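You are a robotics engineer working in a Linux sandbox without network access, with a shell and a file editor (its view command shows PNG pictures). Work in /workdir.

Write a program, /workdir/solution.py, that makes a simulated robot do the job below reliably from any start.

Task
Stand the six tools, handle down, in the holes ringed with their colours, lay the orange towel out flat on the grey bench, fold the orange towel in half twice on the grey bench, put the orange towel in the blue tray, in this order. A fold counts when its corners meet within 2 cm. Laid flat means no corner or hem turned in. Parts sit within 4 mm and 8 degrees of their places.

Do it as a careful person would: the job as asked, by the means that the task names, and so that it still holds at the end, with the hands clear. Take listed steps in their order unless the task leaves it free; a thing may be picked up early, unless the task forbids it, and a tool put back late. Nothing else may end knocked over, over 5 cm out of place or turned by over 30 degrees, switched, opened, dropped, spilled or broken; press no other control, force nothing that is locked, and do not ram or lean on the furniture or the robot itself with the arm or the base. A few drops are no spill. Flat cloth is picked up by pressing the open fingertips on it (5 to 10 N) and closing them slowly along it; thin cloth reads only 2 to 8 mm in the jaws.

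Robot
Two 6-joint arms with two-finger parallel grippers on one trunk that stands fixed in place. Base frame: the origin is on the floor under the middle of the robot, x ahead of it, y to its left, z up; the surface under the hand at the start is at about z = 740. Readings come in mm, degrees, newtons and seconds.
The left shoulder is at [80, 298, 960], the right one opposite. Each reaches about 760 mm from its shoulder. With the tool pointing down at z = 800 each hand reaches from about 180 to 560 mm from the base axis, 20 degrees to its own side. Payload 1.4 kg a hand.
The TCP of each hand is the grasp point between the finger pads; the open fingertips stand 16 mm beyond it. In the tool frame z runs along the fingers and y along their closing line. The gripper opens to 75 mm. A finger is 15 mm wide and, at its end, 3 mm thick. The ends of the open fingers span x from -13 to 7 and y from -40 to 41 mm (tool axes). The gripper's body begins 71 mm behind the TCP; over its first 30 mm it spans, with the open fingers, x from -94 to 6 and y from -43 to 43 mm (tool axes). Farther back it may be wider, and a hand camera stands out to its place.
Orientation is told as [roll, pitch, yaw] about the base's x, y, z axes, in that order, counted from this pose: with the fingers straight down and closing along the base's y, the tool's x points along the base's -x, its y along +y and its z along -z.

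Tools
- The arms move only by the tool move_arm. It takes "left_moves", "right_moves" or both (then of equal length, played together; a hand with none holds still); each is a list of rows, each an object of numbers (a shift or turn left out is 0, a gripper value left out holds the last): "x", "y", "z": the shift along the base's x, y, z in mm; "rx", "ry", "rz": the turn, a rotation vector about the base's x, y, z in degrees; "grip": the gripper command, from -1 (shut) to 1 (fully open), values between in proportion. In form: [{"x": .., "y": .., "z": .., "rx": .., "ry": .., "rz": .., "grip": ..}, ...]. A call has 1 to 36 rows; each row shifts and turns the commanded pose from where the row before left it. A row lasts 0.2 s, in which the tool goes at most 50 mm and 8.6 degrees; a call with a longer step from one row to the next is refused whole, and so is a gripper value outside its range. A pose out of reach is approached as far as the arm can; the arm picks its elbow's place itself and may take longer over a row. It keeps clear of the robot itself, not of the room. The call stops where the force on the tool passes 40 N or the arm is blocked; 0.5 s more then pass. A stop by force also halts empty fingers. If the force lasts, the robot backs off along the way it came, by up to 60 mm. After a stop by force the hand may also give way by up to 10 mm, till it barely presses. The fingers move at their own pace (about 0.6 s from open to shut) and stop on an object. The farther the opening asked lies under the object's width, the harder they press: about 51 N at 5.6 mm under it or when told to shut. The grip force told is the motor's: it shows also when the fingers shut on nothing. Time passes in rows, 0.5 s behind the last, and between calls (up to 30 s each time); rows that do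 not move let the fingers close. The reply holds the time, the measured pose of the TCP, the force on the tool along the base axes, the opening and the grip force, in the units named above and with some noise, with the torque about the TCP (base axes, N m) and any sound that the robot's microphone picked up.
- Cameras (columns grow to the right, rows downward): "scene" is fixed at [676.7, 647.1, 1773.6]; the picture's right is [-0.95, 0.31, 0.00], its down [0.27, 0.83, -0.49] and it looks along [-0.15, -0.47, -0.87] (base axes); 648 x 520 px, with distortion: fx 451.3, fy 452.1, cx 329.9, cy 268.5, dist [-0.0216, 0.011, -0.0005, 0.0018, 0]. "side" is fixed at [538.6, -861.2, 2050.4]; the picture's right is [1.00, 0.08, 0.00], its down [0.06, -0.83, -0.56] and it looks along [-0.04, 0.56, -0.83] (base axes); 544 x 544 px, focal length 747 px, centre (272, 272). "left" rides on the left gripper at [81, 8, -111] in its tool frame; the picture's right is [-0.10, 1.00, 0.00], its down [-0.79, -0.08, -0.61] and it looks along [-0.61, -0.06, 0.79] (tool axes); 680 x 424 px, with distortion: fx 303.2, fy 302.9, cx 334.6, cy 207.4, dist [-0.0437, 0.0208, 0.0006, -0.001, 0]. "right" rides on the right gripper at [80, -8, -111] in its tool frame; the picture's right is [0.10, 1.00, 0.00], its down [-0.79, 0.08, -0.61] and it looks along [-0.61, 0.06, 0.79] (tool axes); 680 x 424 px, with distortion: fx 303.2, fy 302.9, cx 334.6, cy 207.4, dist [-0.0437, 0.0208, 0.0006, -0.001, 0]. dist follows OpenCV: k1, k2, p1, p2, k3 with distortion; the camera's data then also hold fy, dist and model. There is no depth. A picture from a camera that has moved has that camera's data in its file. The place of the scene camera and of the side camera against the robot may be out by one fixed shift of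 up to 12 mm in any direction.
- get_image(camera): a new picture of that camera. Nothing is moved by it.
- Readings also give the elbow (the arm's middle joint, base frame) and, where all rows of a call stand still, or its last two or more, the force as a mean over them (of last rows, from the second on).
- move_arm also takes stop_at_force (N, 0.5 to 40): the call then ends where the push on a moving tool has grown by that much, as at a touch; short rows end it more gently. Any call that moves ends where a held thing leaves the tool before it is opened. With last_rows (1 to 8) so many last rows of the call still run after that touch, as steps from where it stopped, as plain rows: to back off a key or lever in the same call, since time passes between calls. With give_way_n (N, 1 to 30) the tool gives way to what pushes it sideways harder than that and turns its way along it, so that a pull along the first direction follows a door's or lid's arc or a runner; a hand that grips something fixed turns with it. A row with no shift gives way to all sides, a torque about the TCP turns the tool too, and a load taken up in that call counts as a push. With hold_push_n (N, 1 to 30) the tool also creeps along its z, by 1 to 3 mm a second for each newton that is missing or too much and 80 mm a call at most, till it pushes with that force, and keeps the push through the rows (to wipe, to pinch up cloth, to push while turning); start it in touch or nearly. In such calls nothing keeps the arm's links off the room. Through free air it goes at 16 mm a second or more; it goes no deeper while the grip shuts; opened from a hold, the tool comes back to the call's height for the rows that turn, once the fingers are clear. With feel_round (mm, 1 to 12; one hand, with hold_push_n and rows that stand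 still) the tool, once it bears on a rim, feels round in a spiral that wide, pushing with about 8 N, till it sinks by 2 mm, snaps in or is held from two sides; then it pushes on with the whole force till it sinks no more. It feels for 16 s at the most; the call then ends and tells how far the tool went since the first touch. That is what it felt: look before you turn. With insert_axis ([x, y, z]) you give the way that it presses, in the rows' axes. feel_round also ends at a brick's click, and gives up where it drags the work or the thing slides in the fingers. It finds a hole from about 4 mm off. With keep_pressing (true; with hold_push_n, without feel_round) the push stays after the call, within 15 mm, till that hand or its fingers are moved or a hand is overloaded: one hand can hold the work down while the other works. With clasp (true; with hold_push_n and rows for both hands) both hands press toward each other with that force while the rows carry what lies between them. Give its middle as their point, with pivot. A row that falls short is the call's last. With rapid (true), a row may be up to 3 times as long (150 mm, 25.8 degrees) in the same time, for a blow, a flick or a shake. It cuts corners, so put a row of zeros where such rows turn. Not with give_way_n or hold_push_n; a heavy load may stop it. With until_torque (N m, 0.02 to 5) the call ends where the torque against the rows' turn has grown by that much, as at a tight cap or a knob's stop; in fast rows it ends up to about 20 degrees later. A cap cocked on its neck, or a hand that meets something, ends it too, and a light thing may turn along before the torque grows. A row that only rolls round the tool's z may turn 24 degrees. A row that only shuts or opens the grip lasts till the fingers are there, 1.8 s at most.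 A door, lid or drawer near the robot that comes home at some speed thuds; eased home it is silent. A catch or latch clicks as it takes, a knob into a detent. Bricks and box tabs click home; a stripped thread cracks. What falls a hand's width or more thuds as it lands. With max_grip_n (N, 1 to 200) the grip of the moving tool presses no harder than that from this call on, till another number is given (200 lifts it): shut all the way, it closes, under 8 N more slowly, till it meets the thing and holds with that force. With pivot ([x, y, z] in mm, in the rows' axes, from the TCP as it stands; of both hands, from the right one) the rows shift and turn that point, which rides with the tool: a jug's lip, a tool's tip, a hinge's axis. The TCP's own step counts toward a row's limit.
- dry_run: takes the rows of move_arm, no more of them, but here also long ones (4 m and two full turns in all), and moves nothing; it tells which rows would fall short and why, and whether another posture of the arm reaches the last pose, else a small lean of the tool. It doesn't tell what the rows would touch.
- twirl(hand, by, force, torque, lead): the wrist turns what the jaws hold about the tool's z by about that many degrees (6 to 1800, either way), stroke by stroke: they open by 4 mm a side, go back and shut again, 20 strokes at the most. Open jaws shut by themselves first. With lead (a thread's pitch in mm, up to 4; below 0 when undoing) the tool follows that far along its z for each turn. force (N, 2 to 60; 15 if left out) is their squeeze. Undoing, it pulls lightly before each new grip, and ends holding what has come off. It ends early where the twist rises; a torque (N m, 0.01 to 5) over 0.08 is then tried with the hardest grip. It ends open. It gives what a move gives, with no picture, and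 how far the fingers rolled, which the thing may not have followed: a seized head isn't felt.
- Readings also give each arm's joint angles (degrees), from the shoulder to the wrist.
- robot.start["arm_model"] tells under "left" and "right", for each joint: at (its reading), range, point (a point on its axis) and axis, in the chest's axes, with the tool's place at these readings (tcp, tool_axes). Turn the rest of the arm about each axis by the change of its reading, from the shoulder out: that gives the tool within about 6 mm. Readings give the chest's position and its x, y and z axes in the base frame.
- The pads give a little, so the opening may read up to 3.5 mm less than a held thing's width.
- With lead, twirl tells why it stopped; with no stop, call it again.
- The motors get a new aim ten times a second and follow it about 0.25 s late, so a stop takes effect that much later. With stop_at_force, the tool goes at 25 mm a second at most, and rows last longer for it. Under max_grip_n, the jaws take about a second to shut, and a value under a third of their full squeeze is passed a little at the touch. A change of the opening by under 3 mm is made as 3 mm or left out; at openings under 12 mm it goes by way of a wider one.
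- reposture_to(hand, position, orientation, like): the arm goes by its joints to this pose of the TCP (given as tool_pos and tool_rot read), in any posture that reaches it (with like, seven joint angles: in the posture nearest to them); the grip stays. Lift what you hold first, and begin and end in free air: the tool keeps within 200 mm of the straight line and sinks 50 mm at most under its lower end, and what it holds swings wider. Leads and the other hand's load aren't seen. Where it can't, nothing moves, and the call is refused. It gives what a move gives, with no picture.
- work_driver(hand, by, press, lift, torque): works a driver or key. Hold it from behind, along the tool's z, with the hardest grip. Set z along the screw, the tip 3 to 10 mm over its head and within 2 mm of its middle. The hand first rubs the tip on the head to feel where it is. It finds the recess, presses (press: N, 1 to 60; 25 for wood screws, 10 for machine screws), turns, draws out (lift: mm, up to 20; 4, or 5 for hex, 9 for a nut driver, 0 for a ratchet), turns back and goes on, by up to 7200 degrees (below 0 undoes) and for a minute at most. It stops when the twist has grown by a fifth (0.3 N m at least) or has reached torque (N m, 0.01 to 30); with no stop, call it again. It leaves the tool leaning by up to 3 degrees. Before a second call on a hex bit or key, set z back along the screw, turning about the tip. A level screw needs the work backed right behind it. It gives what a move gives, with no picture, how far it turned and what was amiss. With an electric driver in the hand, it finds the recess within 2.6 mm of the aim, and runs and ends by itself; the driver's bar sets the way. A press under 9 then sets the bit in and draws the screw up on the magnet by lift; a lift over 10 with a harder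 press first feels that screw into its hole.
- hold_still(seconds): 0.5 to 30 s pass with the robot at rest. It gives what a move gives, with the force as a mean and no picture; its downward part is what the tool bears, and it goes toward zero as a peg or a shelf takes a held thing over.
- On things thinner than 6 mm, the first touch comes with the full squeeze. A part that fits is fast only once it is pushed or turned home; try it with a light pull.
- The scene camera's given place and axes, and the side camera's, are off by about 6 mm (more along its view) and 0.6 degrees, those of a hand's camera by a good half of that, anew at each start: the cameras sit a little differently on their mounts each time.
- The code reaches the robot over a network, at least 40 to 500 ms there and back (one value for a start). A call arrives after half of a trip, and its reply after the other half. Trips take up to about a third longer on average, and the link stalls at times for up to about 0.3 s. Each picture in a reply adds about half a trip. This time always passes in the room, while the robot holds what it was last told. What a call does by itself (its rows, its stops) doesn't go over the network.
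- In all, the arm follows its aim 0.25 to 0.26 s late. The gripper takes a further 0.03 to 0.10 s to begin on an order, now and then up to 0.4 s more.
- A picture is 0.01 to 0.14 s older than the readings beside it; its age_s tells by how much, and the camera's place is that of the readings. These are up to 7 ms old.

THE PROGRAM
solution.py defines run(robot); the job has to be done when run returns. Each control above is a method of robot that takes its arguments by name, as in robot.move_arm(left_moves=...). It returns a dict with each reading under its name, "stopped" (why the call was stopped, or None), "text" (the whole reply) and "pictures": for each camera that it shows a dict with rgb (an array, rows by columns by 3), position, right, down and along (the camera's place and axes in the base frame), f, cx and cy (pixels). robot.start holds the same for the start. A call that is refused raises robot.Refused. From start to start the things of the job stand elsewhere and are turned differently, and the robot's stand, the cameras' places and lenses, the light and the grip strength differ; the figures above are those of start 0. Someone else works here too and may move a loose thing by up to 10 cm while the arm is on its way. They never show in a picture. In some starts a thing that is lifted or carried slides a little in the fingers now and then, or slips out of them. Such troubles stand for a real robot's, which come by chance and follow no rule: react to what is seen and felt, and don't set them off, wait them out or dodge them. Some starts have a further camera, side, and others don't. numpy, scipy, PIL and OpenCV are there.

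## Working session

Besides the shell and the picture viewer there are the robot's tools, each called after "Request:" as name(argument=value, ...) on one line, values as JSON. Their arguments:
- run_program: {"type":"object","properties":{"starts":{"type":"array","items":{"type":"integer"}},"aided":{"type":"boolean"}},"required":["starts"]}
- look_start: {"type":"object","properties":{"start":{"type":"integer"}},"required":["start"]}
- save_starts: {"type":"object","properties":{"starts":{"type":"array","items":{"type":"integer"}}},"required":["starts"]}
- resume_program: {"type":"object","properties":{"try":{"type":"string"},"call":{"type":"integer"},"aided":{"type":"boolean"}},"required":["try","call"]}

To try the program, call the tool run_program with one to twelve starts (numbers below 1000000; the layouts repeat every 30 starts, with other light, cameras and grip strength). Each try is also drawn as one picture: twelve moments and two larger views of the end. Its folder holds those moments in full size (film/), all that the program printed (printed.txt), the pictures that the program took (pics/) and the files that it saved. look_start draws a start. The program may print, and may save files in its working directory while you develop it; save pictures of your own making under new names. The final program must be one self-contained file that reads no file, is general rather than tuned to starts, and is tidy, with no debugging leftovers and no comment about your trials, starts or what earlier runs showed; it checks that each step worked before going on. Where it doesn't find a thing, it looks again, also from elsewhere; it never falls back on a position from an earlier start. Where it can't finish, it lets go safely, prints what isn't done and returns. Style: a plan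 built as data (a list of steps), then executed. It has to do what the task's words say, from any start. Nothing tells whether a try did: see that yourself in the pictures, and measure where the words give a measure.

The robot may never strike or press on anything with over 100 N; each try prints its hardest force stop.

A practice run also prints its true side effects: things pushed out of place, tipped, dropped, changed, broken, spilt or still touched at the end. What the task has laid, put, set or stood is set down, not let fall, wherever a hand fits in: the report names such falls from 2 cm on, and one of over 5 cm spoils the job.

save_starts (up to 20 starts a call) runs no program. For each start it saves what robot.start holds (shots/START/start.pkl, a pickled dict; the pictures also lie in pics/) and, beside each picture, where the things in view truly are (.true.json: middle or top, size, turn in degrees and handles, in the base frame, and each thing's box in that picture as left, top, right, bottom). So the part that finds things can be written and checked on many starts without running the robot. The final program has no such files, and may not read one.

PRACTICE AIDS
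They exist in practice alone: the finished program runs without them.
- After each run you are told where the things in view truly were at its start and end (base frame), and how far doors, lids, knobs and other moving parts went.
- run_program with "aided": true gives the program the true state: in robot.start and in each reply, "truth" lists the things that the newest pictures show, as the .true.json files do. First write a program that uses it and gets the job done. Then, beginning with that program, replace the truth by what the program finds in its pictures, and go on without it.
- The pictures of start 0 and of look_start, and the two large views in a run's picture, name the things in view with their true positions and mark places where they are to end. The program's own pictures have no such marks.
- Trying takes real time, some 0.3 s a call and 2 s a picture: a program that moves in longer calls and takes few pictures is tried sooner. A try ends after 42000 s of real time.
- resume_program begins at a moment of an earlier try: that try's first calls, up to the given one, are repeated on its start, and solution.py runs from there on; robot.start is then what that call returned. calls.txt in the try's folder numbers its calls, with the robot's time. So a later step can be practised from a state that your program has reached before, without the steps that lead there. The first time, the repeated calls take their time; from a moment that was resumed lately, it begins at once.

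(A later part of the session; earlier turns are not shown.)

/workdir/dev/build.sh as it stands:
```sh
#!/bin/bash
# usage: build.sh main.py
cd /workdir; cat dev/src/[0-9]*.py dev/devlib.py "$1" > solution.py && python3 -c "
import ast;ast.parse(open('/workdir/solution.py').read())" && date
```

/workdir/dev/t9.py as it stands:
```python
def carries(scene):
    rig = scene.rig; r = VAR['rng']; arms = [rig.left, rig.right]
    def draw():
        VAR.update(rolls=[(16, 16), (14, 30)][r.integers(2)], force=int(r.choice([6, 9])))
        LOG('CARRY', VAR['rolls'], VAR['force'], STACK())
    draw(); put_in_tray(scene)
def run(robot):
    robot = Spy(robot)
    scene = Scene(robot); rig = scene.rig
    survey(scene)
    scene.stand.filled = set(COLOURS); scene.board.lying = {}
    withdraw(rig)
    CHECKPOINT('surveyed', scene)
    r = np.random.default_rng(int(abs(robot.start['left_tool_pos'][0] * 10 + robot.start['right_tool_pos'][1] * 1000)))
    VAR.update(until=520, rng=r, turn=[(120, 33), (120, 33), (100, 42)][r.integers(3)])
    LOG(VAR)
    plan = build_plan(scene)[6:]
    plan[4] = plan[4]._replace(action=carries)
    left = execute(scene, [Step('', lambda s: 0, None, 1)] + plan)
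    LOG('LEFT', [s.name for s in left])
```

```bash
cd /workdir/dev; (python3 g1.py 1 14 > /tmp/a.txt 2>&1 &) ; python3 g1.py 1 15 > /tmp/b.txt 2>&1; sleep 3; for f in /tmp/a.txt /tmp/b.txt; do sed -n '/STEP turn/,$p' $f | grep "STEP\|carry\|stages\|in tray" | cut -c1-250; done; cd ..; dev/build.sh dev/t9.py; cp -r dev/src dev/src_068
```

```text
STEP turn the towel lengthwise
   stages {'l': '35/0/46/35 20/0/53/49 5/0/47/49 -10/0/40/49 -25/0/31/49 -41/0/9/49 -56/8/11/47', 'r': '35/0/41/49 20/0/45/49 5/0/49/49 -10/0/52/49 -25/0/55/49 -41/0/45/49 -56/0/25/49'}
   carry {'l': '-56/7/24/29 -56/0/17/32', 'r': '-56/0/37/86 -56/0/37/55'}
   carry {'l': '-56/7/15/37', 'r': '-56/0/31/104'}
STEP fold the towel in half again
   carry {'l': '-92/21/37/63 -92/21/43/67 -92/21/42/67', 'r': '87/20/33/55 87/21/39/67 87/21/38/67'}
   carry {'l': '-92/21/46/61 -89/25/31/61', 'r': '87/21/47/61 84/25/35/61'}
   carry {'l': '-89/25/29/51', 'r': '84/25/34/51'}
   carry {'l': '-91/25/29/16 -91/25/16/10', 'r': '84/25/19/59 86/25/22/77'}
STEP put the towel in the tray
   carry {'r': '42/13/38/71 42/13/25/161 42/13/13/169 43/18/13/179'}
   carry {'r': '10/17/18/191 -22/16/17/193 -55/13/13/193'}
   carry {'r': '-55/13/13/193 -55/13/30/172 -55/13/40/122 -55/16/27/45 -57/17/28/11 -57/17/27/10'}
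   carry {'r': '-57/2/28/8 -57/17/37/18'}
  in tray 32404.0 [154. 208.] 1.01 -30.9 [-1. -0.  0.] 10.02 [ 300.9 -385.2  740. ] -10.02 | [] None
STEP put the tray back
STEP turn the towel lengthwise
   stages {'l': '35/0/47/34 20/0/54/49 5/0/48/49 -10/0/41/49 -25/0/32/49 -41/0/17/49 -56/7/18/47', 'r': '35/0/40/49 20/0/44/49 5/0/48/49 -10/0/51/49 -25/0/54/49 -41/0/43/49 -56/0/23/49'}
   carry {'l': '-56/7/26/44 -56/0/20/47', 'r': '-56/0/35/104 -56/0/35/66'}
   carry {'l': '-56/7/17/51', 'r': '-56/0/31/104'}
STEP fold the towel in half again
   carry {'l': '-91/21/35/63 -91/21/41/68 -91/21/40/68', 'r': '88/21/34/55 88/21/40/68 88/21/40/68'}
   carry {'l': '-92/21/45/61 -89/25/31/61', 'r': '87/21/48/61 84/25/35/61'}
   carry {'l': '-89/25/29/51', 'r': '84/25/34/51'}
   carry {'l': '-91/25/30/16 -91/25/16/10', 'r': '84/25/19/59 86/25/22/77'}
STEP put the towel in the tray
   carry {'r': '42/13/38/71 42/13/25/161 42/13/13/166 42/18/12/177'}
   carry {'r': '21/18/7/169 0/24/14/168 -20/30/15/159 -41/44/28/165'}
   carry {'r': '-41/44/28/165 -41/36/32/157 -42/21/20/122 -42/16/35/79 -42/20/50/38 -42/20/54/22'}
   carry {'r': '-41/13/52/8 -42/20/39/68'}
  in tray 33004.0 [154. 212.] 1.01 -38.84 [-3.6  0.1  0. ] -3.07 [ 591.6 -342.9  740. ] 3.07 | [] None
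STEP put the tray back
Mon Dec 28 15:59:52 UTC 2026
```

Request:
run_program(starts=[90,92,94,95,96,97,99,100,104,105,107,109], aided=true)

```text
start 90: the program ran to its end; ended at 544 s after 285 calls; force stops 0; side effects: none; picture: runs/068_start90/film.png
truly, at the start (base frame, mm): tool stand middle [621.0, 271.0, 772.0], turned -84.0 degrees; red mop brush middle [337.0, 241.0, 770.0], turned 6.0 degrees; blue ball stylus middle [379.0, 248.0, 770.0], turned 6.0 degrees; yellow sponge stick middle [422.0, 252.0, 770.0], turned 6.0 degrees; green rubber shaper middle [465.0, 260.0, 770.0], turned 6.0 degrees; purple liner brush middle [508.0, 261.0, 770.0], turned 6.0 degrees; black hole punch middle [550.0, 266.0, 770.0], turned 6.0 degrees; orange towel middle [507.0, 21.0, 763.0], its own corners [[436.0, 70.0, 743.0], [503.0, -39.0, 745.0], [629.0, -75.0, 748.0], [480.0, 72.0, 772.0]], 28% lying open; grey bench top [530.0, 15.0, 740.0], turned -90.0 degrees; blue tray top [510.0, -268.0, 744.0], turned -87.0 degrees; tool board middle [486.0, 256.0, 754.0], turned -84.0 degrees; blue tray middle [510.0, -268.0, 755.0], turned -87.0 degrees
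truly, at the end (base frame, mm): tool stand middle [621.0, 271.0, 772.0], turned -84.0 degrees; red mop brush middle [337.0, 241.0, 770.0], turned 6.0 degrees; blue ball stylus middle [379.0, 248.0, 770.0], turned 6.0 degrees; yellow sponge stick middle [422.0, 252.0, 770.0], turned 6.0 degrees; green rubber shaper middle [465.0, 260.0, 770.0], turned 6.0 degrees; purple liner brush middle [508.0, 262.0, 770.0], turned 6.0 degrees; black hole punch middle [550.0, 266.0, 770.0], turned 6.0 degrees; orange towel middle [510.0, -248.0, 758.0], its own corners [[431.0, -333.0, 747.0], [428.0, -337.0, 752.0], [413.0, -322.0, 763.0], [440.0, -315.0, 747.0]], 27% lying open; grey bench top [530.0, 15.0, 740.0], turned -90.0 degrees; blue tray top [525.0, -262.0, 744.0], turned -88.0 degrees; blue tray middle [525.0, -262.0, 755.0], turned -88.0 degrees; tool board middle [486.0, 256.0, 754.0], turned -84.0 degrees

start 92: the program ran to its end; ended at 650 s after 343 calls; force stops 0; side effects: none; picture: runs/068_start92/film.png
truly, at the start (base frame, mm): tool stand middle [532.0, 247.0, 772.0], turned -93.0 degrees; red mop brush middle [247.0, 266.0, 770.0], turned -3.0 degrees; blue ball stylus middle [290.0, 266.0, 770.0], turned -3.0 degrees; yellow sponge stick middle [333.0, 262.0, 770.0], turned -3.0 degrees; green rubber shaper middle [376.0, 263.0, 770.0], turned -3.0 degrees; purple liner brush middle [419.0, 257.0, 770.0], turned -3.0 degrees; black hole punch middle [462.0, 254.0, 770.0], turned -3.0 degrees; orange towel middle [509.0, -77.0, 762.0], its own corners [[435.0, -31.0, 743.0], [503.0, -139.0, 745.0], [628.0, -175.0, 747.0], [494.0, -16.0, 764.0]], 30% lying open; grey bench top [530.0, -85.0, 740.0], turned -90.0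 degrees; blue tray top [507.0, -406.0, 744.0], turned -92.0 degrees; tool board middle [396.0, 255.0, 754.0], turned -93.0 degrees
truly, at the end (base frame, mm): tool stand middle [532.0, 247.0, 772.0], turned -93.0 degrees; red mop brush middle [247.0, 266.0, 770.0], turned -3.0 degrees; blue ball stylus middle [290.0, 266.0, 770.0], turned -3.0 degrees; yellow sponge stick middle [334.0, 262.0, 770.0], turned -5.0 degrees; green rubber shaper middle [376.0, 263.0, 770.0], turned -3.0 degrees; purple liner brush middle [419.0, 257.0, 770.0], turned -3.0 degrees; black hole punch middle [462.0, 254.0, 770.0], turned -3.0 degrees; orange towel middle [481.0, -397.0, 760.0], its own corners [[406.0, -482.0, 747.0], [405.0, -491.0, 757.0], [413.0, -485.0, 768.0], [406.0, -463.0, 747.0]], 25% lying open; grey bench top [530.0, -85.0, 740.0], turned -90.0 degrees; blue tray top [507.0, -406.0, 744.0], turned -92.0 degrees; blue tray middle [507.0, -406.0, 755.0], turned -92.0 degrees; tool board middle [396.0, 255.0, 754.0], turned -93.0 degrees
Taking the towel up again: the towel is not in the right hand.

start 94: the program ran to its end; ended at 603 s after 258 calls; force stops 0; side effects: none; picture: runs/068_start94/film.png
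truly, at the start (base frame, mm): tool stand middle [616.0, 345.0, 772.0], turned -87.0 degrees; red mop brush middle [330.0, 334.0, 770.0], turned 3.0 degrees; blue ball stylus middle [373.0, 338.0, 770.0], turned 3.0 degrees; yellow sponge stick middle [416.0, 339.0, 770.0], turned 3.0 degrees; green rubber shaper middle [459.0, 345.0, 770.0], turned 3.0 degrees; purple liner brush middle [502.0, 343.0, 770.0], turned 3.0 degrees; black hole punch middle [545.0, 344.0, 770.0], turned 3.0 degrees; orange towel middle [509.0, 23.0, 762.0], its own corners [[435.0, 69.0, 743.0], [503.0, -39.0, 745.0], [628.0, -75.0, 747.0], [494.0, 84.0, 764.0]], 30% lying open; grey bench top [530.0, 15.0, 740.0], turned -90.0 degrees; blue tray top [431.0, -328.0, 744.0], turned -86.0 degrees; tool board middle [480.0, 339.0, 754.0], turned -87.0 degrees; blue tray middle [431.0, -328.0, 755.0], turned -86.0 degrees
truly, at the end (base frame, mm): tool stand middle [616.0, 345.0, 772.0], turned -87.0 degrees; red mop brush middle [330.0, 334.0, 770.0], turned 3.0 degrees; blue ball stylus middle [373.0, 338.0, 770.0], turned 3.0 degrees; yellow sponge stick middle [416.0, 339.0, 770.0], turned 3.0 degrees; green rubber shaper middle [459.0, 345.0, 770.0], turned 3.0 degrees; purple liner brush middle [502.0, 343.0, 770.0], turned 3.0 degrees; black hole punch middle [545.0, 344.0, 770.0], turned 3.0 degrees; orange towel middle [545.0, 11.0, 762.0], its own corners [[503.0, 129.0, 743.0], [613.0, -31.0, 743.0], [558.0, 48.0, 796.0], [621.0, -10.0, 748.0]], 25% lying open; grey bench top [530.0, 15.0, 740.0], turned -90.0 degrees; blue tray top [431.0, -328.0, 744.0], turned -86.0 degrees; tool board middle [480.0, 339.0, 754.0], turned -87.0 degrees; blue tray middle [431.0, -328.0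, 755.0], turned -86.0 degrees
Taking the towel up again: the towel does not hang out.
Taking the towel up again: the towel does not hang out.
Could not lay the towel flat: it does not come to lie flat.

start 95: the program ran to its end; ended at 571 s after 300 calls; force stops 0; side effects: towel tray was pushed out of place; picture: runs/068_start95/film.png
truly, at the start (base frame, mm): tool stand middle [501.0, 239.0, 772.0], turned -93.0 degrees; red mop brush middle [216.0, 254.0, 770.0], turned -3.0 degrees; blue ball stylus middle [259.0, 254.0, 770.0], turned -3.0 degrees; yellow sponge stick middle [302.0, 251.0, 770.0], turned -3.0 degrees; green rubber shaper middle [345.0, 253.0, 770.0], turned -3.0 degrees; purple liner brush middle [388.0, 247.0, 770.0], turned -3.0 degrees; black hole punch middle [431.0, 245.0, 770.0], turned -3.0 degrees; orange towel middle [457.0, 22.0, 763.0], its own corners [[386.0, 70.0, 743.0], [453.0, -39.0, 745.0], [579.0, -75.0, 747.0], [462.0, 134.0, 806.0]], 28% lying open; blue tray top [373.0, -318.0, 744.0], turned -95.0 degrees; tool board middle [365.0, 245.0, 754.0], turned -93.0 degrees; blue tray middle [373.0, -318.0, 755.0], turned -95.0 degrees
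truly, at the end (base frame, mm): tool stand middle [501.0, 239.0, 772.0], turned -93.0 degrees; red mop brush middle [216.0, 254.0, 770.0], turned -3.0 degrees; blue ball stylus middle [259.0, 254.0, 770.0], turned -3.0 degrees; yellow sponge stick middle [304.0, 251.0, 770.0], turned -1.0 degrees; green rubber shaper middle [345.0, 253.0, 770.0], turned -3.0 degrees; purple liner brush middle [388.0, 247.0, 770.0], turned -3.0 degrees; black hole punch middle [431.0, 245.0, 770.0], turned -3.0 degrees; orange towel middle [347.0, -12.0, 763.0], its own corners [[442.0, -14.0, 743.0], [405.0, 12.0, 751.0], [407.0, 86.0, 743.0], [259.0, 7.0, 747.0]], 24% lying open; grey bench top [480.0, 15.0, 740.0], turned -90.0 degrees; blue tray top [375.0, -375.0, 744.0], turned -90.0 degrees; tool board middle [365.0, 245.0, 754.0], turned -93.0 degrees; blue tray middle [375.0, -375.0, 755.0], turned -90.0 degrees
Taking the towel up again: the towel is not in the left hand.
Taking the towel up again: the towel is not in the right hand.
Could not lay the towel flat: it does not come to lie flat.

start 96: the program ran to its end; ended at 489 s after 228 calls; force stops 0; side effects: none; picture: runs/068_start96/film.png
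truly, at the start (base frame, mm): tool stand middle [601.0, 297.0, 772.0], turned -96.0 degrees; red mop brush middle [318.0, 330.0, 770.0], turned -6.0 degrees; blue ball stylus middle [361.0, 327.0, 770.0], turned -6.0 degrees; yellow sponge stick middle [403.0, 322.0, 770.0], turned -6.0 degrees; green rubber shaper middle [447.0, 320.0, 770.0], turned -6.0 degrees; purple liner brush middle [489.0, 312.0, 770.0], turned -6.0 degrees; black hole punch middle [532.0, 307.0, 770.0], turned -6.0 degrees; orange towel middle [459.0, 23.0, 762.0], its own corners [[385.0, 69.0, 743.0], [453.0, -39.0, 745.0], [578.0, -75.0, 747.0], [444.0, 84.0, 764.0]], 30% lying open; grey bench top [480.0, 15.0, 740.0], turned -90.0 degrees; blue tray top [511.0, -317.0, 744.0], turned -91.0 degrees; tool board middle [466.0, 312.0, 754.0], turned -96.0 degrees
truly, at the end (base frame, mm): tool stand middle [601.0, 297.0, 772.0], turned -96.0 degrees; red mop brush middle [318.0, 330.0, 770.0], turned -6.0 degrees; blue ball stylus middle [361.0, 327.0, 770.0], turned -6.0 degrees; yellow sponge stick middle [403.0, 322.0, 770.0], turned -6.0 degrees; green rubber shaper middle [447.0, 320.0, 770.0], turned -6.0 degrees; purple liner brush middle [489.0, 312.0, 770.0], turned -6.0 degrees; black hole punch middle [532.0, 307.0, 770.0], turned -6.0 degrees; orange towel middle [489.0, -298.0, 758.0], its own corners [[413.0, -397.0, 747.0], [410.0, -382.0, 764.0], [428.0, -381.0, 768.0], [409.0, -375.0, 747.0]], 26% lying open; grey bench top [480.0, 15.0, 740.0], turned -90.0 degrees; blue tray top [511.0, -317.0, 744.0], turned -91.0 degrees; blue tray middle [511.0, -317.0, 755.0], turned -91.0 degrees; tool board middle [466.0, 312.0, 754.0], turned -96.0 degrees

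start 97: the program ran to its end; ended at 494 s after 248 calls; force stops 0; side effects: none; picture: runs/068_start97/film.png
truly, at the start (base frame, mm): tool stand middle [581.0, 291.0, 772.0], turned -82.0 degrees; red mop brush middle [298.0, 252.0, 770.0], turned 8.0 degrees; blue ball stylus middle [340.0, 260.0, 770.0], turned 8.0 degrees; yellow sponge stick middle [383.0, 266.0, 770.0], turned 8.0 degrees; green rubber shaper middle [425.0, 275.0, 770.0], turned 8.0 degrees; purple liner brush middle [468.0, 278.0, 770.0], turned 8.0 degrees; black hole punch middle [511.0, 283.0, 770.0], turned 8.0 degrees; orange towel middle [459.0, -27.0, 762.0], its own corners [[385.0, 19.0, 743.0], [453.0, -89.0, 745.0], [578.0, -125.0, 747.0], [444.0, 34.0, 764.0]], 30% lying open; grey bench top [480.0, -35.0, 740.0], turned -90.0 degrees; blue tray top [352.0, -332.0, 744.0], turned -99.0 degrees; tool board middle [446.0, 272.0, 754.0], turned -82.0 degrees; blue tray middle [352.0, -332.0, 755.0], turned -99.0 degrees
truly, at the end (base frame, mm): tool stand middle [581.0, 291.0, 772.0], turned -82.0 degrees; red mop brush middle [302.0, 228.0, 769.0], turned 176.0 degrees; blue ball stylus middle [340.0, 260.0, 770.0], turned 8.0 degrees; yellow sponge stick middle [383.0, 266.0, 770.0], turned 8.0 degrees; green rubber shaper middle [425.0, 275.0, 770.0], turned 8.0 degrees; purple liner brush middle [468.0, 278.0, 770.0], turned 8.0 degrees; black hole punch middle [511.0, 283.0, 770.0], turned 8.0 degrees; orange towel middle [331.0, -330.0, 757.0], its own corners [[245.0, -412.0, 747.0], [244.0, -415.0, 762.0], [258.0, -399.0, 769.0], [246.0, -395.0, 747.0]], 26% lying open; grey bench top [480.0, -35.0, 740.0], turned -90.0 degrees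; blue tray top [357.0, -337.0, 744.0], turned -99.0 degrees; blue tray middle [357.0, -337.0, 755.0], turned -99.0 degrees; tool board middle [446.0, 272.0, 754.0], turned -82.0 degrees

start 99: the program ran to its end; ended at 494 s after 234 calls; force stops 0; side effects: none; picture: runs/068_start99/film.png
truly, at the start (base frame, mm): tool stand middle [630.0, 307.0, 772.0], turned -70.0 degrees; red mop brush middle [361.0, 211.0, 770.0], turned 20.0 degrees; blue ball stylus middle [401.0, 228.0, 770.0], turned 20.0 degrees; yellow sponge stick middle [442.0, 241.0, 770.0], turned 20.0 degrees; green rubber shaper middle [481.0, 260.0, 770.0], turned 20.0 degrees; purple liner brush middle [522.0, 271.0, 770.0], turned 20.0 degrees; black hole punch middle [563.0, 285.0, 770.0], turned 20.0 degrees; orange towel middle [509.0, -27.0, 762.0], its own corners [[435.0, 19.0, 743.0], [503.0, -89.0, 745.0], [628.0, -125.0, 747.0], [494.0, 34.0, 764.0]], 30% lying open; grey bench top [530.0, -35.0, 740.0], turned -90.0 degrees; blue tray top [441.0, -336.0, 744.0], turned -79.0 degrees; tool board middle [502.0, 260.0, 754.0], turned -70.0 degrees; blue tray middle [441.0, -336.0, 755.0], turned -79.0 degrees
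truly, at the end (base frame, mm): tool stand middle [630.0, 307.0, 772.0], turned -70.0 degrees; red mop brush middle [361.0, 211.0, 770.0], turned 20.0 degrees; blue ball stylus middle [401.0, 228.0, 770.0], turned 20.0 degrees; yellow sponge stick middle [442.0, 241.0, 770.0], turned 20.0 degrees; green rubber shaper middle [481.0, 260.0, 770.0], turned 20.0 degrees; purple liner brush middle [522.0, 271.0, 770.0], turned 20.0 degrees; black hole punch middle [563.0, 285.0, 770.0], turned 20.0 degrees; orange towel middle [440.0, -322.0, 757.0], its own corners [[372.0, -415.0, 751.0], [380.0, -428.0, 759.0], [385.0, -417.0, 772.0], [370.0, -402.0, 747.0]], 27% lying open; grey bench top [530.0, -35.0, 740.0], turned -90.0 degrees; blue tray top [457.0, -334.0, 744.0], turned -80.0 degrees; blue tray middle [457.0, -334.0, 755.0], turned -80.0 degrees; tool board middle [502.0, 260.0, 754.0], turned -70.0 degrees

start 100: the program ran to its end; ended at 454 s after 245 calls; force stops 0; side effects: none; picture: runs/068_start100/film.png
truly, at the start (base frame, mm): tool stand middle [559.0, 347.0, 772.0], turned -87.0 degrees; red mop brush middle [273.0, 335.0, 770.0], turned 3.0 degrees; blue ball stylus middle [316.0, 339.0, 770.0], turned 3.0 degrees; yellow sponge stick middle [359.0, 340.0, 770.0], turned 3.0 degrees; green rubber shaper middle [402.0, 346.0, 770.0], turned 3.0 degrees; purple liner brush middle [445.0, 344.0, 770.0], turned 3.0 degrees; black hole punch middle [488.0, 346.0, 770.0], turned 3.0 degrees; orange towel middle [459.0, 23.0, 762.0], its own corners [[385.0, 69.0, 743.0], [453.0, -39.0, 745.0], [578.0, -75.0, 747.0], [444.0, 84.0, 764.0]], 30% lying open; grey bench top [480.0, 15.0, 740.0], turned -90.0 degrees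; blue tray top [413.0, -296.0, 744.0], turned -73.0 degrees; tool board middle [423.0, 340.0, 754.0], turned -87.0 degrees; blue tray middle [413.0, -296.0, 755.0], turned -73.0 degrees
truly, at the end (base frame, mm): tool stand middle [559.0, 347.0, 772.0], turned -87.0 degrees; red mop brush middle [273.0, 335.0, 770.0], turned 3.0 degrees; blue ball stylus middle [316.0, 339.0, 770.0], turned 3.0 degrees; yellow sponge stick middle [359.0, 340.0, 770.0], turned 3.0 degrees; green rubber shaper middle [402.0, 346.0, 770.0], turned 3.0 degrees; purple liner brush middle [445.0, 344.0, 770.0], turned 3.0 degrees; black hole punch middle [488.0, 346.0, 770.0], turned 3.0 degrees; orange towel middle [395.0, -286.0, 758.0], its own corners [[338.0, -391.0, 748.0], [335.0, -393.0, 763.0], [338.0, -386.0, 775.0], [337.0, -369.0, 747.0]], 26% lying open; grey bench top [480.0, 15.0, 740.0], turned -90.0 degrees; blue tray top [415.0, -291.0, 744.0], turned -75.0 degrees; blue tray middle [415.0, -291.0, 755.0], turned -75.0 degrees; tool board middle [423.0, 340.0, 754.0], turned -87.0 degrees

start 104: the program ran to its end; ended at 540 s after 259 calls; force stops 0; side effects: none; picture: runs/068_start104/film.png
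truly, at the start (base frame, mm): tool stand middle [541.0, 279.0, 772.0], turned -89.0 degrees; red mop brush middle [255.0, 274.0, 770.0], turned 1.0 degrees; blue ball stylus middle [298.0, 277.0, 770.0], turned 1.0 degrees; yellow sponge stick middle [341.0, 277.0, 770.0], turned 1.0 degrees; green rubber shaper middle [384.0, 282.0, 770.0], turned 1.0 degrees; purple liner brush middle [427.0, 279.0, 770.0], turned 1.0 degrees; black hole punch middle [470.0, 280.0, 770.0], turned 1.0 degrees; orange towel middle [409.0, -77.0, 762.0], its own corners [[335.0, -31.0, 743.0], [403.0, -139.0, 745.0], [528.0, -175.0, 747.0], [394.0, -16.0, 764.0]], 30% lying open; grey bench top [430.0, -85.0, 740.0], turned -90.0 degrees; blue tray top [301.0, -385.0, 744.0], turned -100.0 degrees; tool board middle [405.0, 276.0, 754.0], turned -89.0 degrees; blue tray middle [301.0, -385.0, 755.0], turned -100.0 degrees
truly, at the end (base frame, mm): tool stand middle [541.0, 279.0, 772.0], turned -89.0 degrees; red mop brush middle [255.0, 274.0, 770.0], turned 1.0 degrees; blue ball stylus middle [298.0, 278.0, 770.0], turned 1.0 degrees; yellow sponge stick middle [341.0, 277.0, 770.0], turned 1.0 degrees; green rubber shaper middle [384.0, 282.0, 770.0], turned 1.0 degrees; purple liner brush middle [427.0, 279.0, 770.0], turned 1.0 degrees; black hole punch middle [470.0, 280.0, 770.0], turned 1.0 degrees; orange towel middle [465.0, -3.0, 743.0], its own corners [[667.0, 151.0, 743.0], [673.0, -144.0, 747.0], [270.0, -155.0, 743.0], [261.0, 132.0, 743.0]], 100% lying open; grey bench top [430.0, -85.0, 740.0], turned -90.0 degrees; blue tray top [301.0, -385.0, 744.0], turned -100.0 degrees; tool board middle [405.0, 276.0, 754.0], turned -89.0 degrees; blue tray middle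 [301.0, -385.0, 755.0], turned -100.0 degrees
Could not lay the towel flat: it does not come to lie flat.

start 105: the program ran to its end; ended at 588 s after 291 calls; force stops 0; side effects: none; picture: runs/068_start105/film.png
truly, at the start (base frame, mm): tool stand middle [537.0, 307.0, 772.0], turned -87.0 degrees; red mop brush middle [252.0, 295.0, 770.0], turned 3.0 degrees; blue ball stylus middle [295.0, 299.0, 770.0], turned 3.0 degrees; yellow sponge stick middle [338.0, 300.0, 770.0], turned 3.0 degrees; green rubber shaper middle [381.0, 306.0, 770.0], turned 3.0 degrees; purple liner brush middle [424.0, 304.0, 770.0], turned 3.0 degrees; black hole punch middle [467.0, 306.0, 770.0], turned 3.0 degrees; orange towel middle [509.0, -27.0, 762.0], its own corners [[435.0, 19.0, 743.0], [503.0, -89.0, 745.0], [628.0, -125.0, 747.0], [494.0, 34.0, 764.0]], 30% lying open; grey bench top [530.0, -35.0, 740.0], turned -90.0 degrees; blue tray top [591.0, -343.0, 744.0], turned -87.0 degrees; tool board middle [402.0, 300.0, 754.0], turned -87.0 degrees
truly, at the end (base frame, mm): tool stand middle [537.0, 307.0, 772.0], turned -87.0 degrees; red mop brush middle [252.0, 295.0, 770.0], turned 3.0 degrees; blue ball stylus middle [295.0, 299.0, 770.0], turned 3.0 degrees; yellow sponge stick middle [338.0, 300.0, 770.0], turned 3.0 degrees; green rubber shaper middle [381.0, 306.0, 770.0], turned 3.0 degrees; purple liner brush middle [424.0, 304.0, 770.0], turned 3.0 degrees; black hole punch middle [467.0, 306.0, 770.0], turned 3.0 degrees; orange towel middle [551.0, 23.0, 751.0], its own corners [[647.0, 88.0, 748.0], [448.0, 146.0, 751.0], [524.0, -169.0, 743.0], [620.0, -155.0, 752.0]], 40% lying open; grey bench top [530.0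, -35.0, 740.0], turned -90.0 degrees; blue tray top [591.0, -343.0, 744.0], turned -87.0 degrees; tool board middle [402.0, 300.0, 754.0], turned -87.0 degrees; blue tray middle [591.0, -343.0, 755.0], turned -87.0 degrees
Taking the towel up again: the towel is not in the left hand.
Could not lay the towel flat: it does not come to lie flat.

start 107: the program ran to its end; ended at 640 s after 333 calls; force stops 0; side effects: none; picture: runs/068_start107/film.png
truly, at the start (base frame, mm): tool stand middle [497.0, 247.0, 772.0], turned -92.0 degrees; red mop brush middle [212.0, 259.0, 770.0], turned -2.0 degrees; blue ball stylus middle [255.0, 260.0, 770.0], turned -2.0 degrees; yellow sponge stick middle [298.0, 257.0, 770.0], turned -2.0 degrees; green rubber shaper middle [341.0, 259.0, 770.0], turned -2.0 degrees; purple liner brush middle [384.0, 254.0, 770.0], turned -2.0 degrees; black hole punch middle [427.0, 252.0, 770.0], turned -2.0 degrees; orange towel middle [459.0, -77.0, 762.0], its own corners [[385.0, -31.0, 743.0], [453.0, -139.0, 745.0], [578.0, -175.0, 747.0], [444.0, -16.0, 764.0]], 30% lying open; grey bench top [480.0, -85.0, 740.0], turned -90.0 degrees; blue tray top [383.0, -399.0, 744.0], turned -102.0 degrees; tool board middle [361.0, 252.0, 754.0], turned -92.0 degrees
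truly, at the end (base frame, mm): tool stand middle [497.0, 247.0, 772.0], turned -92.0 degrees; red mop brush middle [212.0, 259.0, 770.0], turned -2.0 degrees; blue ball stylus middle [255.0, 260.0, 770.0], turned -2.0 degrees; yellow sponge stick middle [298.0, 257.0, 771.0], turned 3.0 degrees; green rubber shaper middle [341.0, 259.0, 770.0], turned -2.0 degrees; purple liner brush middle [384.0, 254.0, 770.0], turned -2.0 degrees; black hole punch middle [427.0, 252.0, 770.0], turned -2.0 degrees; orange towel middle [517.0, -58.0, 746.0], its own corners [[382.0, 110.0, 745.0], [337.0, -184.0, 752.0], [538.0, -200.0, 749.0], [552.0, 83.0, 749.0]], 67% lying open; grey bench top [480.0, -85.0, 740.0], turned -90.0 degrees; blue tray top [383.0, -399.0, 744.0], turned -102.0 degrees; tool board middle [361.0, 252.0, 754.0], turned -92.0 degrees; blue tray middle [383.0, -399.0, 755.0], turned -102.0 degrees
Could not lay the towel flat: it does not come to lie flat.

start 109: the program ran to its end; ended at 439 s after 238 calls; force stops 0; side effects: none; picture: runs/068_start109/film.png
truly, at the start (base frame, mm): tool stand middle [649.0, 257.0, 772.0], turned -83.0 degrees; red mop brush middle [366.0, 222.0, 770.0], turned 7.0 degrees; blue ball stylus middle [408.0, 230.0, 770.0], turned 7.0 degrees; yellow sponge stick middle [451.0, 234.0, 770.0], turned 7.0 degrees; green rubber shaper middle [493.0, 243.0, 770.0], turned 7.0 degrees; purple liner brush middle [536.0, 245.0, 770.0], turned 7.0 degrees; black hole punch middle [579.0, 251.0, 770.0], turned 7.0 degrees; orange towel middle [509.0, -27.0, 762.0], its own corners [[435.0, 19.0, 743.0], [503.0, -89.0, 745.0], [628.0, -125.0, 747.0], [494.0, 34.0, 764.0]], 30% lying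 open; grey bench top [530.0, -35.0, 740.0], turned -90.0 degrees; blue tray top [410.0, -327.0, 744.0], turned -75.0 degrees; blue tray middle [410.0, -327.0, 755.0], turned -75.0 degrees; tool board middle [514.0, 240.0, 754.0], turned -83.0 degrees
truly, at the end (base frame, mm): tool stand middle [649.0, 257.0, 772.0], turned -83.0 degrees; red mop brush middle [366.0, 223.0, 770.0], turned 7.0 degrees; blue ball stylus middle [408.0, 230.0, 770.0], turned 7.0 degrees; yellow sponge stick middle [451.0, 235.0, 770.0], turned 7.0 degrees; green rubber shaper middle [493.0, 244.0, 770.0], turned 7.0 degrees; purple liner brush middle [536.0, 246.0, 770.0], turned 7.0 degrees; black hole punch middle [579.0, 251.0, 770.0], turned 7.0 degrees; orange towel middle [418.0, -313.0, 758.0], its own corners [[358.0, -412.0, 749.0], [361.0, -418.0, 759.0], [350.0, -408.0, 763.0], [357.0, -391.0, 747.0]], 26% lying open; grey bench top [530.0, -35.0, 740.0], turned -90.0 degrees; blue tray top [420.0, -325.0, 744.0], turned -75.0 degrees; blue tray middle [420.0, -325.0, 755.0], turned -75.0 degrees; tool board middle [514.0, 240.0, 754.0], turned -83.0 degrees
```

```bash
cd /workdir; for s in 90 92 94 95 96 97 99 100 104 105 107 109; do echo "== $s $(grep -o "'turn': ([0-9, ]*)" runs/068_start$s/log.txt)"; grep "DONE\|CARRY\|TROUBLE" runs/068_start$s/log.txt | sed 's/by height.*tray ([^)]*)//; s/the towel //' | cut -c1-220; done
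```

```text
== 90 'turn': (120, 33)
 373.8 #187 DONE lay flat open 1.0 top 760.0 pairs [289. 513. 418. 409. 501. 298.]  | [[0.0,0.0,0.0],[0.0,0.0,0.0],[0.0,0.0,0.0],[0.0,0.0,0.0]]
 410.6 #210 DONE fold in half open 0.52 top 754.0 pairs [289. 300.   4.  11. 285. 296.]  | [[508.0,105.0,743.0],[508.0,109.0,754.0],[516.0,-191.0,747.0],[518.0,-180.0,750.0]]
 440.1 #225 DONE turn lengthwise open 0.51 top 755.0 pairs [291. 300.   4.   9. 287. 296.]  | [[564.0,-157.0,743.0],[568.0,-157.0,753.0],[268.0,-140.0,746.0],[277.0,-141.0,750.0]]
 476.2 #249 DONE fold in half again open 0.28 top 772.0 pairs [ 3. 19.  5. 21.  8. 14.]  | [[503.0,-157.0,743.0],[508.0,-157.0,749.0],[490.0,-162.0,761.0],[511.0,-158.0,756.0]]
 476.2 #249 CARRY (16, 16) 9 | [[503.0,-157.0,743.0],[508.0,-157.0,749.0],[490.0,-162.0,761.0],[511.0,-158.0,756.0]]
 521.1 #272 DONE put in the tray open 0.27 top 779.0 pairs [ 5. 20. 20. 21. 25. 28.]  | [[433.0,-427.0,747.0],[423.0,-444.0,747.0],[406.0,-433.0,763.0],[420.0,-448.0,752.0]]
== 92 'turn': (120, 33)
 233.4 #117 TROUBLE is not in the right hand | [[452,44,810],[292,-121,743],[178,-189,680],[320,-63,762]] 0.36
 503.0 #256 DONE lay flat open 1.0 top 754.0 pairs [288. 504. 412. 407. 501. 294.]  | [[0.0,0.0,0.0],[0.0,0.0,0.0],[0.0,0.0,0.0],[0.0,0.0,0.0]]
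 539.9 #280 DONE fold in half open 0.52 top 761.0 pairs [284. 304.  10.  22. 274. 294.]  | [[486.0,95.0,743.0],[484.0,105.0,746.0],[461.0,-198.0,748.0],[473.0,-179.0,744.0]]
 569.1 #295 DONE turn lengthwise open 0.52 top 761.0 pairs [288. 307.  10.  22. 278. 297.]  | [[540.0,-144.0,743.0],[550.0,-143.0,746.0],[244.0,-119.0,747.0],[262.0,-131.0,744.0]]
 605.9 #321 DONE fold in half again open 0.28 top 771.0 pairs [ 6. 13. 11. 19. 16. 14.]  | [[457.0,-144.0,743.0],[468.0,-142.0,746.0],[462.0,-131.0,764.0],[473.0,-146.0,758.0]]
 605.9 #321 CARRY (16, 16) 6 | [[457.0,-144.0,743.0],[468.0,-142.0,746.0],[462.0,-131.0,764.0],[473.0,-146.0,758.0]]
 649.4 #343 DONE put in the tray open 0.25 top 789.0 pairs [ 9.  8. 19. 10. 28. 23.]  | [[406.0,-463.0,747.0],[406.0,-482.0,747.0],[413.0,-485.0,768.0],[405.0,-491.0,757.0]]
== 94 'turn': (120, 33)
 377.4 #161 TROUBLE does not hang out | [[553,158,979],[563,189,839],[497,111,743],[546,179,743]] 0.13
 577.5 #244 TROUBLE does not hang out | [[525,130,743],[578,72,749],[581,183,1065],[632,204,852]] 0.13
 595.6 #253 TROUBLE it does not come to lie flat | [[503,129,743],[613,-31,743],[558,48,796],[621,-10,748]] 0.25
 600.8 #258 NOT DONE lay flat open 0.25 top 810.0 pairs [194.  98. 182.  96.  22.  86.]  | [[0.0,0.0,0.0],[0.0,0.0,0.0],[0.0,0.0,0.0],[0.0,0.0,0.0]]
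== 95 'turn': (100, 42)
 136.9 #71 TROUBLE is not in the left hand | [[540,103,755],[417,-135,743],[272,-220,937],[335,-159,745]] 0.48
 138.8 #72 TROUBLE put down an arm does not get through
 374.1 #197 DONE lay flat open 0.99 top 751.0 pairs [291. 504. 410. 412. 505. 295.]  | [[0.0,0.0,0.0],[0.0,0.0,0.0],[0.0,0.0,0.0],[0.0,0.0,0.0]]
 412.5 #221 DONE fold in half open 0.52 top 764.0 pairs [288. 279.  18.  18. 303. 295.]  | [[486.0,104.0,744.0],[470.0,112.0,764.0],[487.0,-191.0,743.0],[496.0,-175.0,760.0]]
 441.5 #235 NOT DONE turn lengthwise open 0.5 top 764.0 pairs [290. 281.  19.  17. 305. 296.]  | [[537.0,-129.0,744.0],[544.0,-113.0,764.0],[241.0,-146.0,743.0],[257.0,-156.0,755.0]]
 548.0 #286 TROUBLE is not in the right hand | [[446,-22,743],[309,150,798],[352,132,747],[270,-1,750]] 0.22
 566.4 #295 TROUBLE it does not come to lie flat | [[442,-14,743],[405,12,751],[407,86,743],[259,7,747]] 0.24
 570.5 #300 NOT DONE lay flat open 0.24 top 801.0 pairs [ 45. 106. 184.  74. 146. 168.]  | [[407.0,86.0,743.0],[405.0,12.0,751.0],[259.0,7.0,747.0],[442.0,-14.0,743.0]]
== 96 'turn': (120, 33)
 313.6 #142 DONE lay flat open 0.99 top 754.0 pairs [290. 506. 411. 409. 501. 294.]  | [[0.0,0.0,0.0],[0.0,0.0,0.0],[0.0,0.0,0.0],[0.0,0.0,0.0]]
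 359.3 #166 DONE fold in half open 0.51 top 760.0 pairs [282. 307.  13.  29. 269. 294.]  | [[517.0,147.0,743.0],[517.0,160.0,746.0],[495.0,-146.0,748.0],[512.0,-122.0,743.0]]
 393.0 #181 DONE turn lengthwise open 0.51 top 761.0 pairs [284. 307.  14.  28. 270. 293.]  | [[558.0,-103.0,743.0],[572.0,-104.0,746.0],[266.0,-78.0,747.0],[288.0,-95.0,743.0]]
 434.2 #204 DONE fold in half again open 0.27 top 776.0 pairs [20. 26. 15. 16.  6. 20.]  | [[486.0,-96.0,743.0],[501.0,-98.0,747.0],[488.0,-76.0,765.0],[482.0,-91.0,761.0]]
 434.2 #204 CARRY (16, 16) 6 | [[486.0,-96.0,743.0],[501.0,-98.0,747.0],[488.0,-76.0,765.0],[482.0,-91.0,761.0]]
 488.2 #228 DONE put in the tray open 0.26 top 784.0 pairs [15. 22. 22. 18.  7. 20.]  | [[409.0,-375.0,747.0],[413.0,-397.0,747.0],[428.0,-381.0,768.0],[410.0,-382.0,764.0]]
== 97 'turn': (100, 42)
 300.4 #146 DONE lay flat open 1.0 top 755.0 pairs [288. 493. 400. 404. 499. 293.]  | [[0.0,0.0,0.0],[0.0,0.0,0.0],[0.0,0.0,0.0],[0.0,0.0,0.0]]
 344.4 #171 DONE fold in half open 0.51 top 759.0 pairs [286. 307.  14.  26. 272. 293.]  | [[489.0,88.0,748.0],[490.0,102.0,754.0],[482.0,-205.0,744.0],[498.0,-184.0,747.0]]
 378.6 #187 DONE turn lengthwise open 0.52 top 761.0 pairs [290. 309.  14.  24. 276. 295.]  | [[545.0,-137.0,748.0],[559.0,-137.0,755.0],[250.0,-125.0,745.0],[269.0,-139.0,748.0]]
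 419.7 #212 DONE fold in half again open 0.27 top 780.0 pairs [ 3. 24. 14. 26. 14. 16.]  | [[475.0,-133.0,745.0],[489.0,-133.0,751.0],[470.0,-118.0,768.0],[489.0,-136.0,758.0]]
 419.7 #212 CARRY (14, 30) 9 | [[475.0,-133.0,745.0],[489.0,-133.0,751.0],[470.0,-118.0,768.0],[489.0,-136.0,758.0]]
 469.0 #235 DONE put in the tray open 0.27 top 786.0 pairs [ 2. 19. 18. 21. 20. 13.]  | [[245.0,-442.0,747.0],[246.0,-460.0,747.0],[258.0,-445.0,769.0],[246.0,-462.0,762.0]]
== 99 'turn': (120, 33)
 297.3 #138 DONE lay flat open 1.0 top 750.0 pairs [291. 495. 399. 408. 503. 295.]  | [[0.0,0.0,0.0],[0.0,0.0,0.0],[0.0,0.0,0.0],[0.0,0.0,0.0]]
 339.6 #160 DONE fold in half open 0.51 top 762.0 pairs [283. 302.   9.  24. 274. 293.]  | [[508.0,73.0,746.0],[508.0,82.0,754.0],[514.0,-220.0,743.0],[528.0,-200.0,743.0]]
 373.3 #175 DONE turn lengthwise open 0.51 top 761.0 pairs [287. 306.  10.  23. 277. 296.]  | [[576.0,-150.0,746.0],[586.0,-149.0,754.0],[281.0,-172.0,743.0],[301.0,-184.0,743.0]]
 415.4 #199 DONE fold in half again open 0.27 top 775.0 pairs [14. 15.  8. 21. 22. 15.]  | [[503.0,-165.0,743.0],[511.0,-166.0,749.0],[508.0,-151.0,765.0],[525.0,-164.0,757.0]]
 415.4 #199 CARRY (14, 30) 9 | [[503.0,-165.0,743.0],[511.0,-166.0,749.0],[508.0,-151.0,765.0],[525.0,-164.0,757.0]]
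 467.1 #221 DONE put in the tray open 0.27 top 780.0 pairs [15. 13. 13. 12. 27. 21.]  | [[351.0,-456.0,747.0],[351.0,-469.0,751.0],[363.0,-473.0,772.0],[356.0,-483.0,759.0]]
== 100 'turn': (120, 33)
 283.3 #148 DONE lay flat open 0.97 top 757.0 pairs [288. 488. 396. 394. 492. 291.]  | [[0.0,0.0,0.0],[0.0,0.0,0.0],[0.0,0.0,0.0],[0.0,0.0,0.0]]
 322.1 #172 DONE fold in half open 0.51 top 760.0 pairs [291. 306.  12.  18. 280. 295.]  | [[500.0,157.0,743.0],[498.0,169.0,749.0],[460.0,-135.0,745.0],[471.0,-121.0,745.0]]
 352.6 #187 DONE turn lengthwise open 0.52 top 761.0 pairs [288. 303.  11.  19. 277. 292.]  | [[537.0,-78.0,743.0],[548.0,-77.0,749.0],[247.0,-42.0,744.0],[261.0,-55.0,745.0]]
 387.6 #210 DONE fold in half again open 0.27 top 775.0 pairs [ 6. 16. 11. 10.  6. 10.]  | [[464.0,-74.0,743.0],[475.0,-72.0,748.0],[461.0,-64.0,764.0],[469.0,-70.0,764.0]]
 387.6 #210 CARRY (16, 16) 9 | [[464.0,-74.0,743.0],[475.0,-72.0,748.0],[461.0,-64.0,764.0],[469.0,-70.0,764.0]]
 430.5 #231 DONE put in the tray open 0.26 top 778.0 pairs [ 4.  5. 22.  8. 24. 16.]  | [[316.0,-352.0,747.0],[311.0,-373.0,748.0],[312.0,-368.0,775.0],[307.0,-374.0,764.0]]
== 104 'turn': (100, 42)
 299.7 #146 DONE lay flat open 1.0 top 755.0 pairs [291. 502. 413. 409. 506. 292.]  | [[0.0,0.0,0.0],[0.0,0.0,0.0],[0.0,0.0,0.0],[0.0,0.0,0.0]]
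 338.8 #168 NOT DONE fold in half open 0.53 top 762.0 pairs [289. 309.  14.  22. 275. 295.]  | [[498.0,135.0,743.0],[496.0,149.0,745.0],[486.0,-160.0,743.0],[494.0,-140.0,749.0]]
 534.0 #254 TROUBLE it does not come to lie flat | [[667,151,743],[673,-144,747],[270,-155,743],[261,132,743]] 1.0
 538.7 #259 NOT DONE lay flat open 1.0 top 753.0 pairs [295. 501. 406. 403. 496. 287.]  | [[261.0,132.0,743.0],[667.0,151.0,743.0],[270.0,-155.0,743.0],[673.0,-144.0,747.0]]
== 105 'turn': (120, 33)
 288.1 #144 DONE lay flat open 0.99 top 754.0 pairs [291. 503. 410. 408. 504. 296.]  | [[0.0,0.0,0.0],[0.0,0.0,0.0],[0.0,0.0,0.0],[0.0,0.0,0.0]]
 331.3 #170 NOT DONE fold in half open 0.51 top 760.0 pairs [288. 301.   6.  14. 282. 295.]  | [[505.0,152.0,743.0],[503.0,158.0,753.0],[493.0,-143.0,744.0],[497.0,-130.0,750.0]]
 391.1 #197 TROUBLE is not in the left hand | [[400,-13,743],[301,-219,785],[302,-111,743],[301,-56,746]] 0.2
 582.6 #286 TROUBLE it does not come to lie flat | [[647,88,748],[448,146,751],[524,-169,743],[620,-155,752]] 0.4
 586.9 #291 NOT DONE lay flat open 0.4 top 783.0 pairs [207. 285. 244. 324. 347.  97.]  | [[620.0,-155.0,752.0],[647.0,88.0,748.0],[524.0,-169.0,743.0],[448.0,146.0,751.0]]
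== 107 'turn': (120, 33)
 300.0 #157 DONE lay flat open 1.0 top 752.0 pairs [294. 507. 408. 408. 499. 294.]  | [[0.0,0.0,0.0],[0.0,0.0,0.0],[0.0,0.0,0.0],[0.0,0.0,0.0]]
 341.0 #182 DONE fold in half open 0.51 top 761.0 pairs [289. 301.   7.  12. 282. 294.]  | [[481.0,105.0,743.0],[479.0,112.0,748.0],[474.0,-189.0,743.0],[474.0,-177.0,751.0]]
 373.3 #198 DONE turn lengthwise open 0.52 top 759.0 pairs [290. 302.   7.  12. 284. 296.]  | [[537.0,-150.0,743.0],[544.0,-148.0,748.0],[243.0,-118.0,743.0],[255.0,-120.0,750.0]]
 411.6 #223 DONE fold in half again open 0.28 top 778.0 pairs [24. 18.  6. 42. 30. 13.]  | [[456.0,-145.0,743.0],[462.0,-144.0,748.0],[445.0,-138.0,762.0],[486.0,-145.0,750.0]]
 411.6 #223 CARRY (16, 16) 9 | [[456.0,-145.0,743.0],[462.0,-144.0,748.0],[445.0,-138.0,762.0],[486.0,-145.0,750.0]]
 459.3 #247 NOT DONE put in the tray open 0.37 top 799.0 pairs [ 23.  28. 220.  51. 243. 192.]  | [[343.0,-236.0,754.0],[267.0,-442.0,748.0],[271.0,-414.0,759.0],[260.0,-464.0,758.0]]
 635.5 #328 TROUBLE it does not come to lie flat | [[382,110,745],[337,-184,752],[538,-200,749],[552,83,749]] 0.67
 639.5 #333 NOT DONE lay flat open 0.67 top 781.0 pairs [297. 347. 172. 202. 343. 283.]  | [[552.0,83.0,749.0],[382.0,110.0,745.0],[538.0,-200.0,749.0],[337.0,-184.0,752.0]]
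== 109 'turn': (120, 33)
 267.8 #139 DONE lay flat open 1.0 top 757.0 pairs [287. 501. 405. 403. 493. 293.]  | [[0.0,0.0,0.0],[0.0,0.0,0.0],[0.0,0.0,0.0],[0.0,0.0,0.0]]
 304.7 #162 DONE fold in half open 0.52 top 755.0 pairs [290. 303.  10.  13. 280. 292.]  | [[490.0,79.0,743.0],[489.0,89.0,752.0],[507.0,-213.0,749.0],[509.0,-200.0,750.0]]
 336.0 #178 DONE turn lengthwise open 0.52 top 754.0 pairs [291. 304.  10.  13. 281. 294.]  | [[552.0,-174.0,743.0],[562.0,-173.0,752.0],[258.0,-163.0,748.0],[271.0,-166.0,750.0]]
 371.7 #202 DONE fold in half again open 0.27 top 772.0 pairs [ 4. 11. 10. 16. 14.  3.]  | [[479.0,-168.0,743.0],[489.0,-168.0,750.0],[478.0,-165.0,762.0],[493.0,-169.0,756.0]]
 371.7 #202 CARRY (14, 30) 9 | [[479.0,-168.0,743.0],[489.0,-168.0,750.0],[478.0,-165.0,762.0],[493.0,-169.0,756.0]]
 416.5 #225 DONE put in the tray open 0.26 top 778.0 pairs [ 8.  9. 20. 16. 27. 19.]  | [[341.0,-446.0,747.0],[337.0,-466.0,749.0],[330.0,-461.0,763.0],[340.0,-473.0,759.0]]
```

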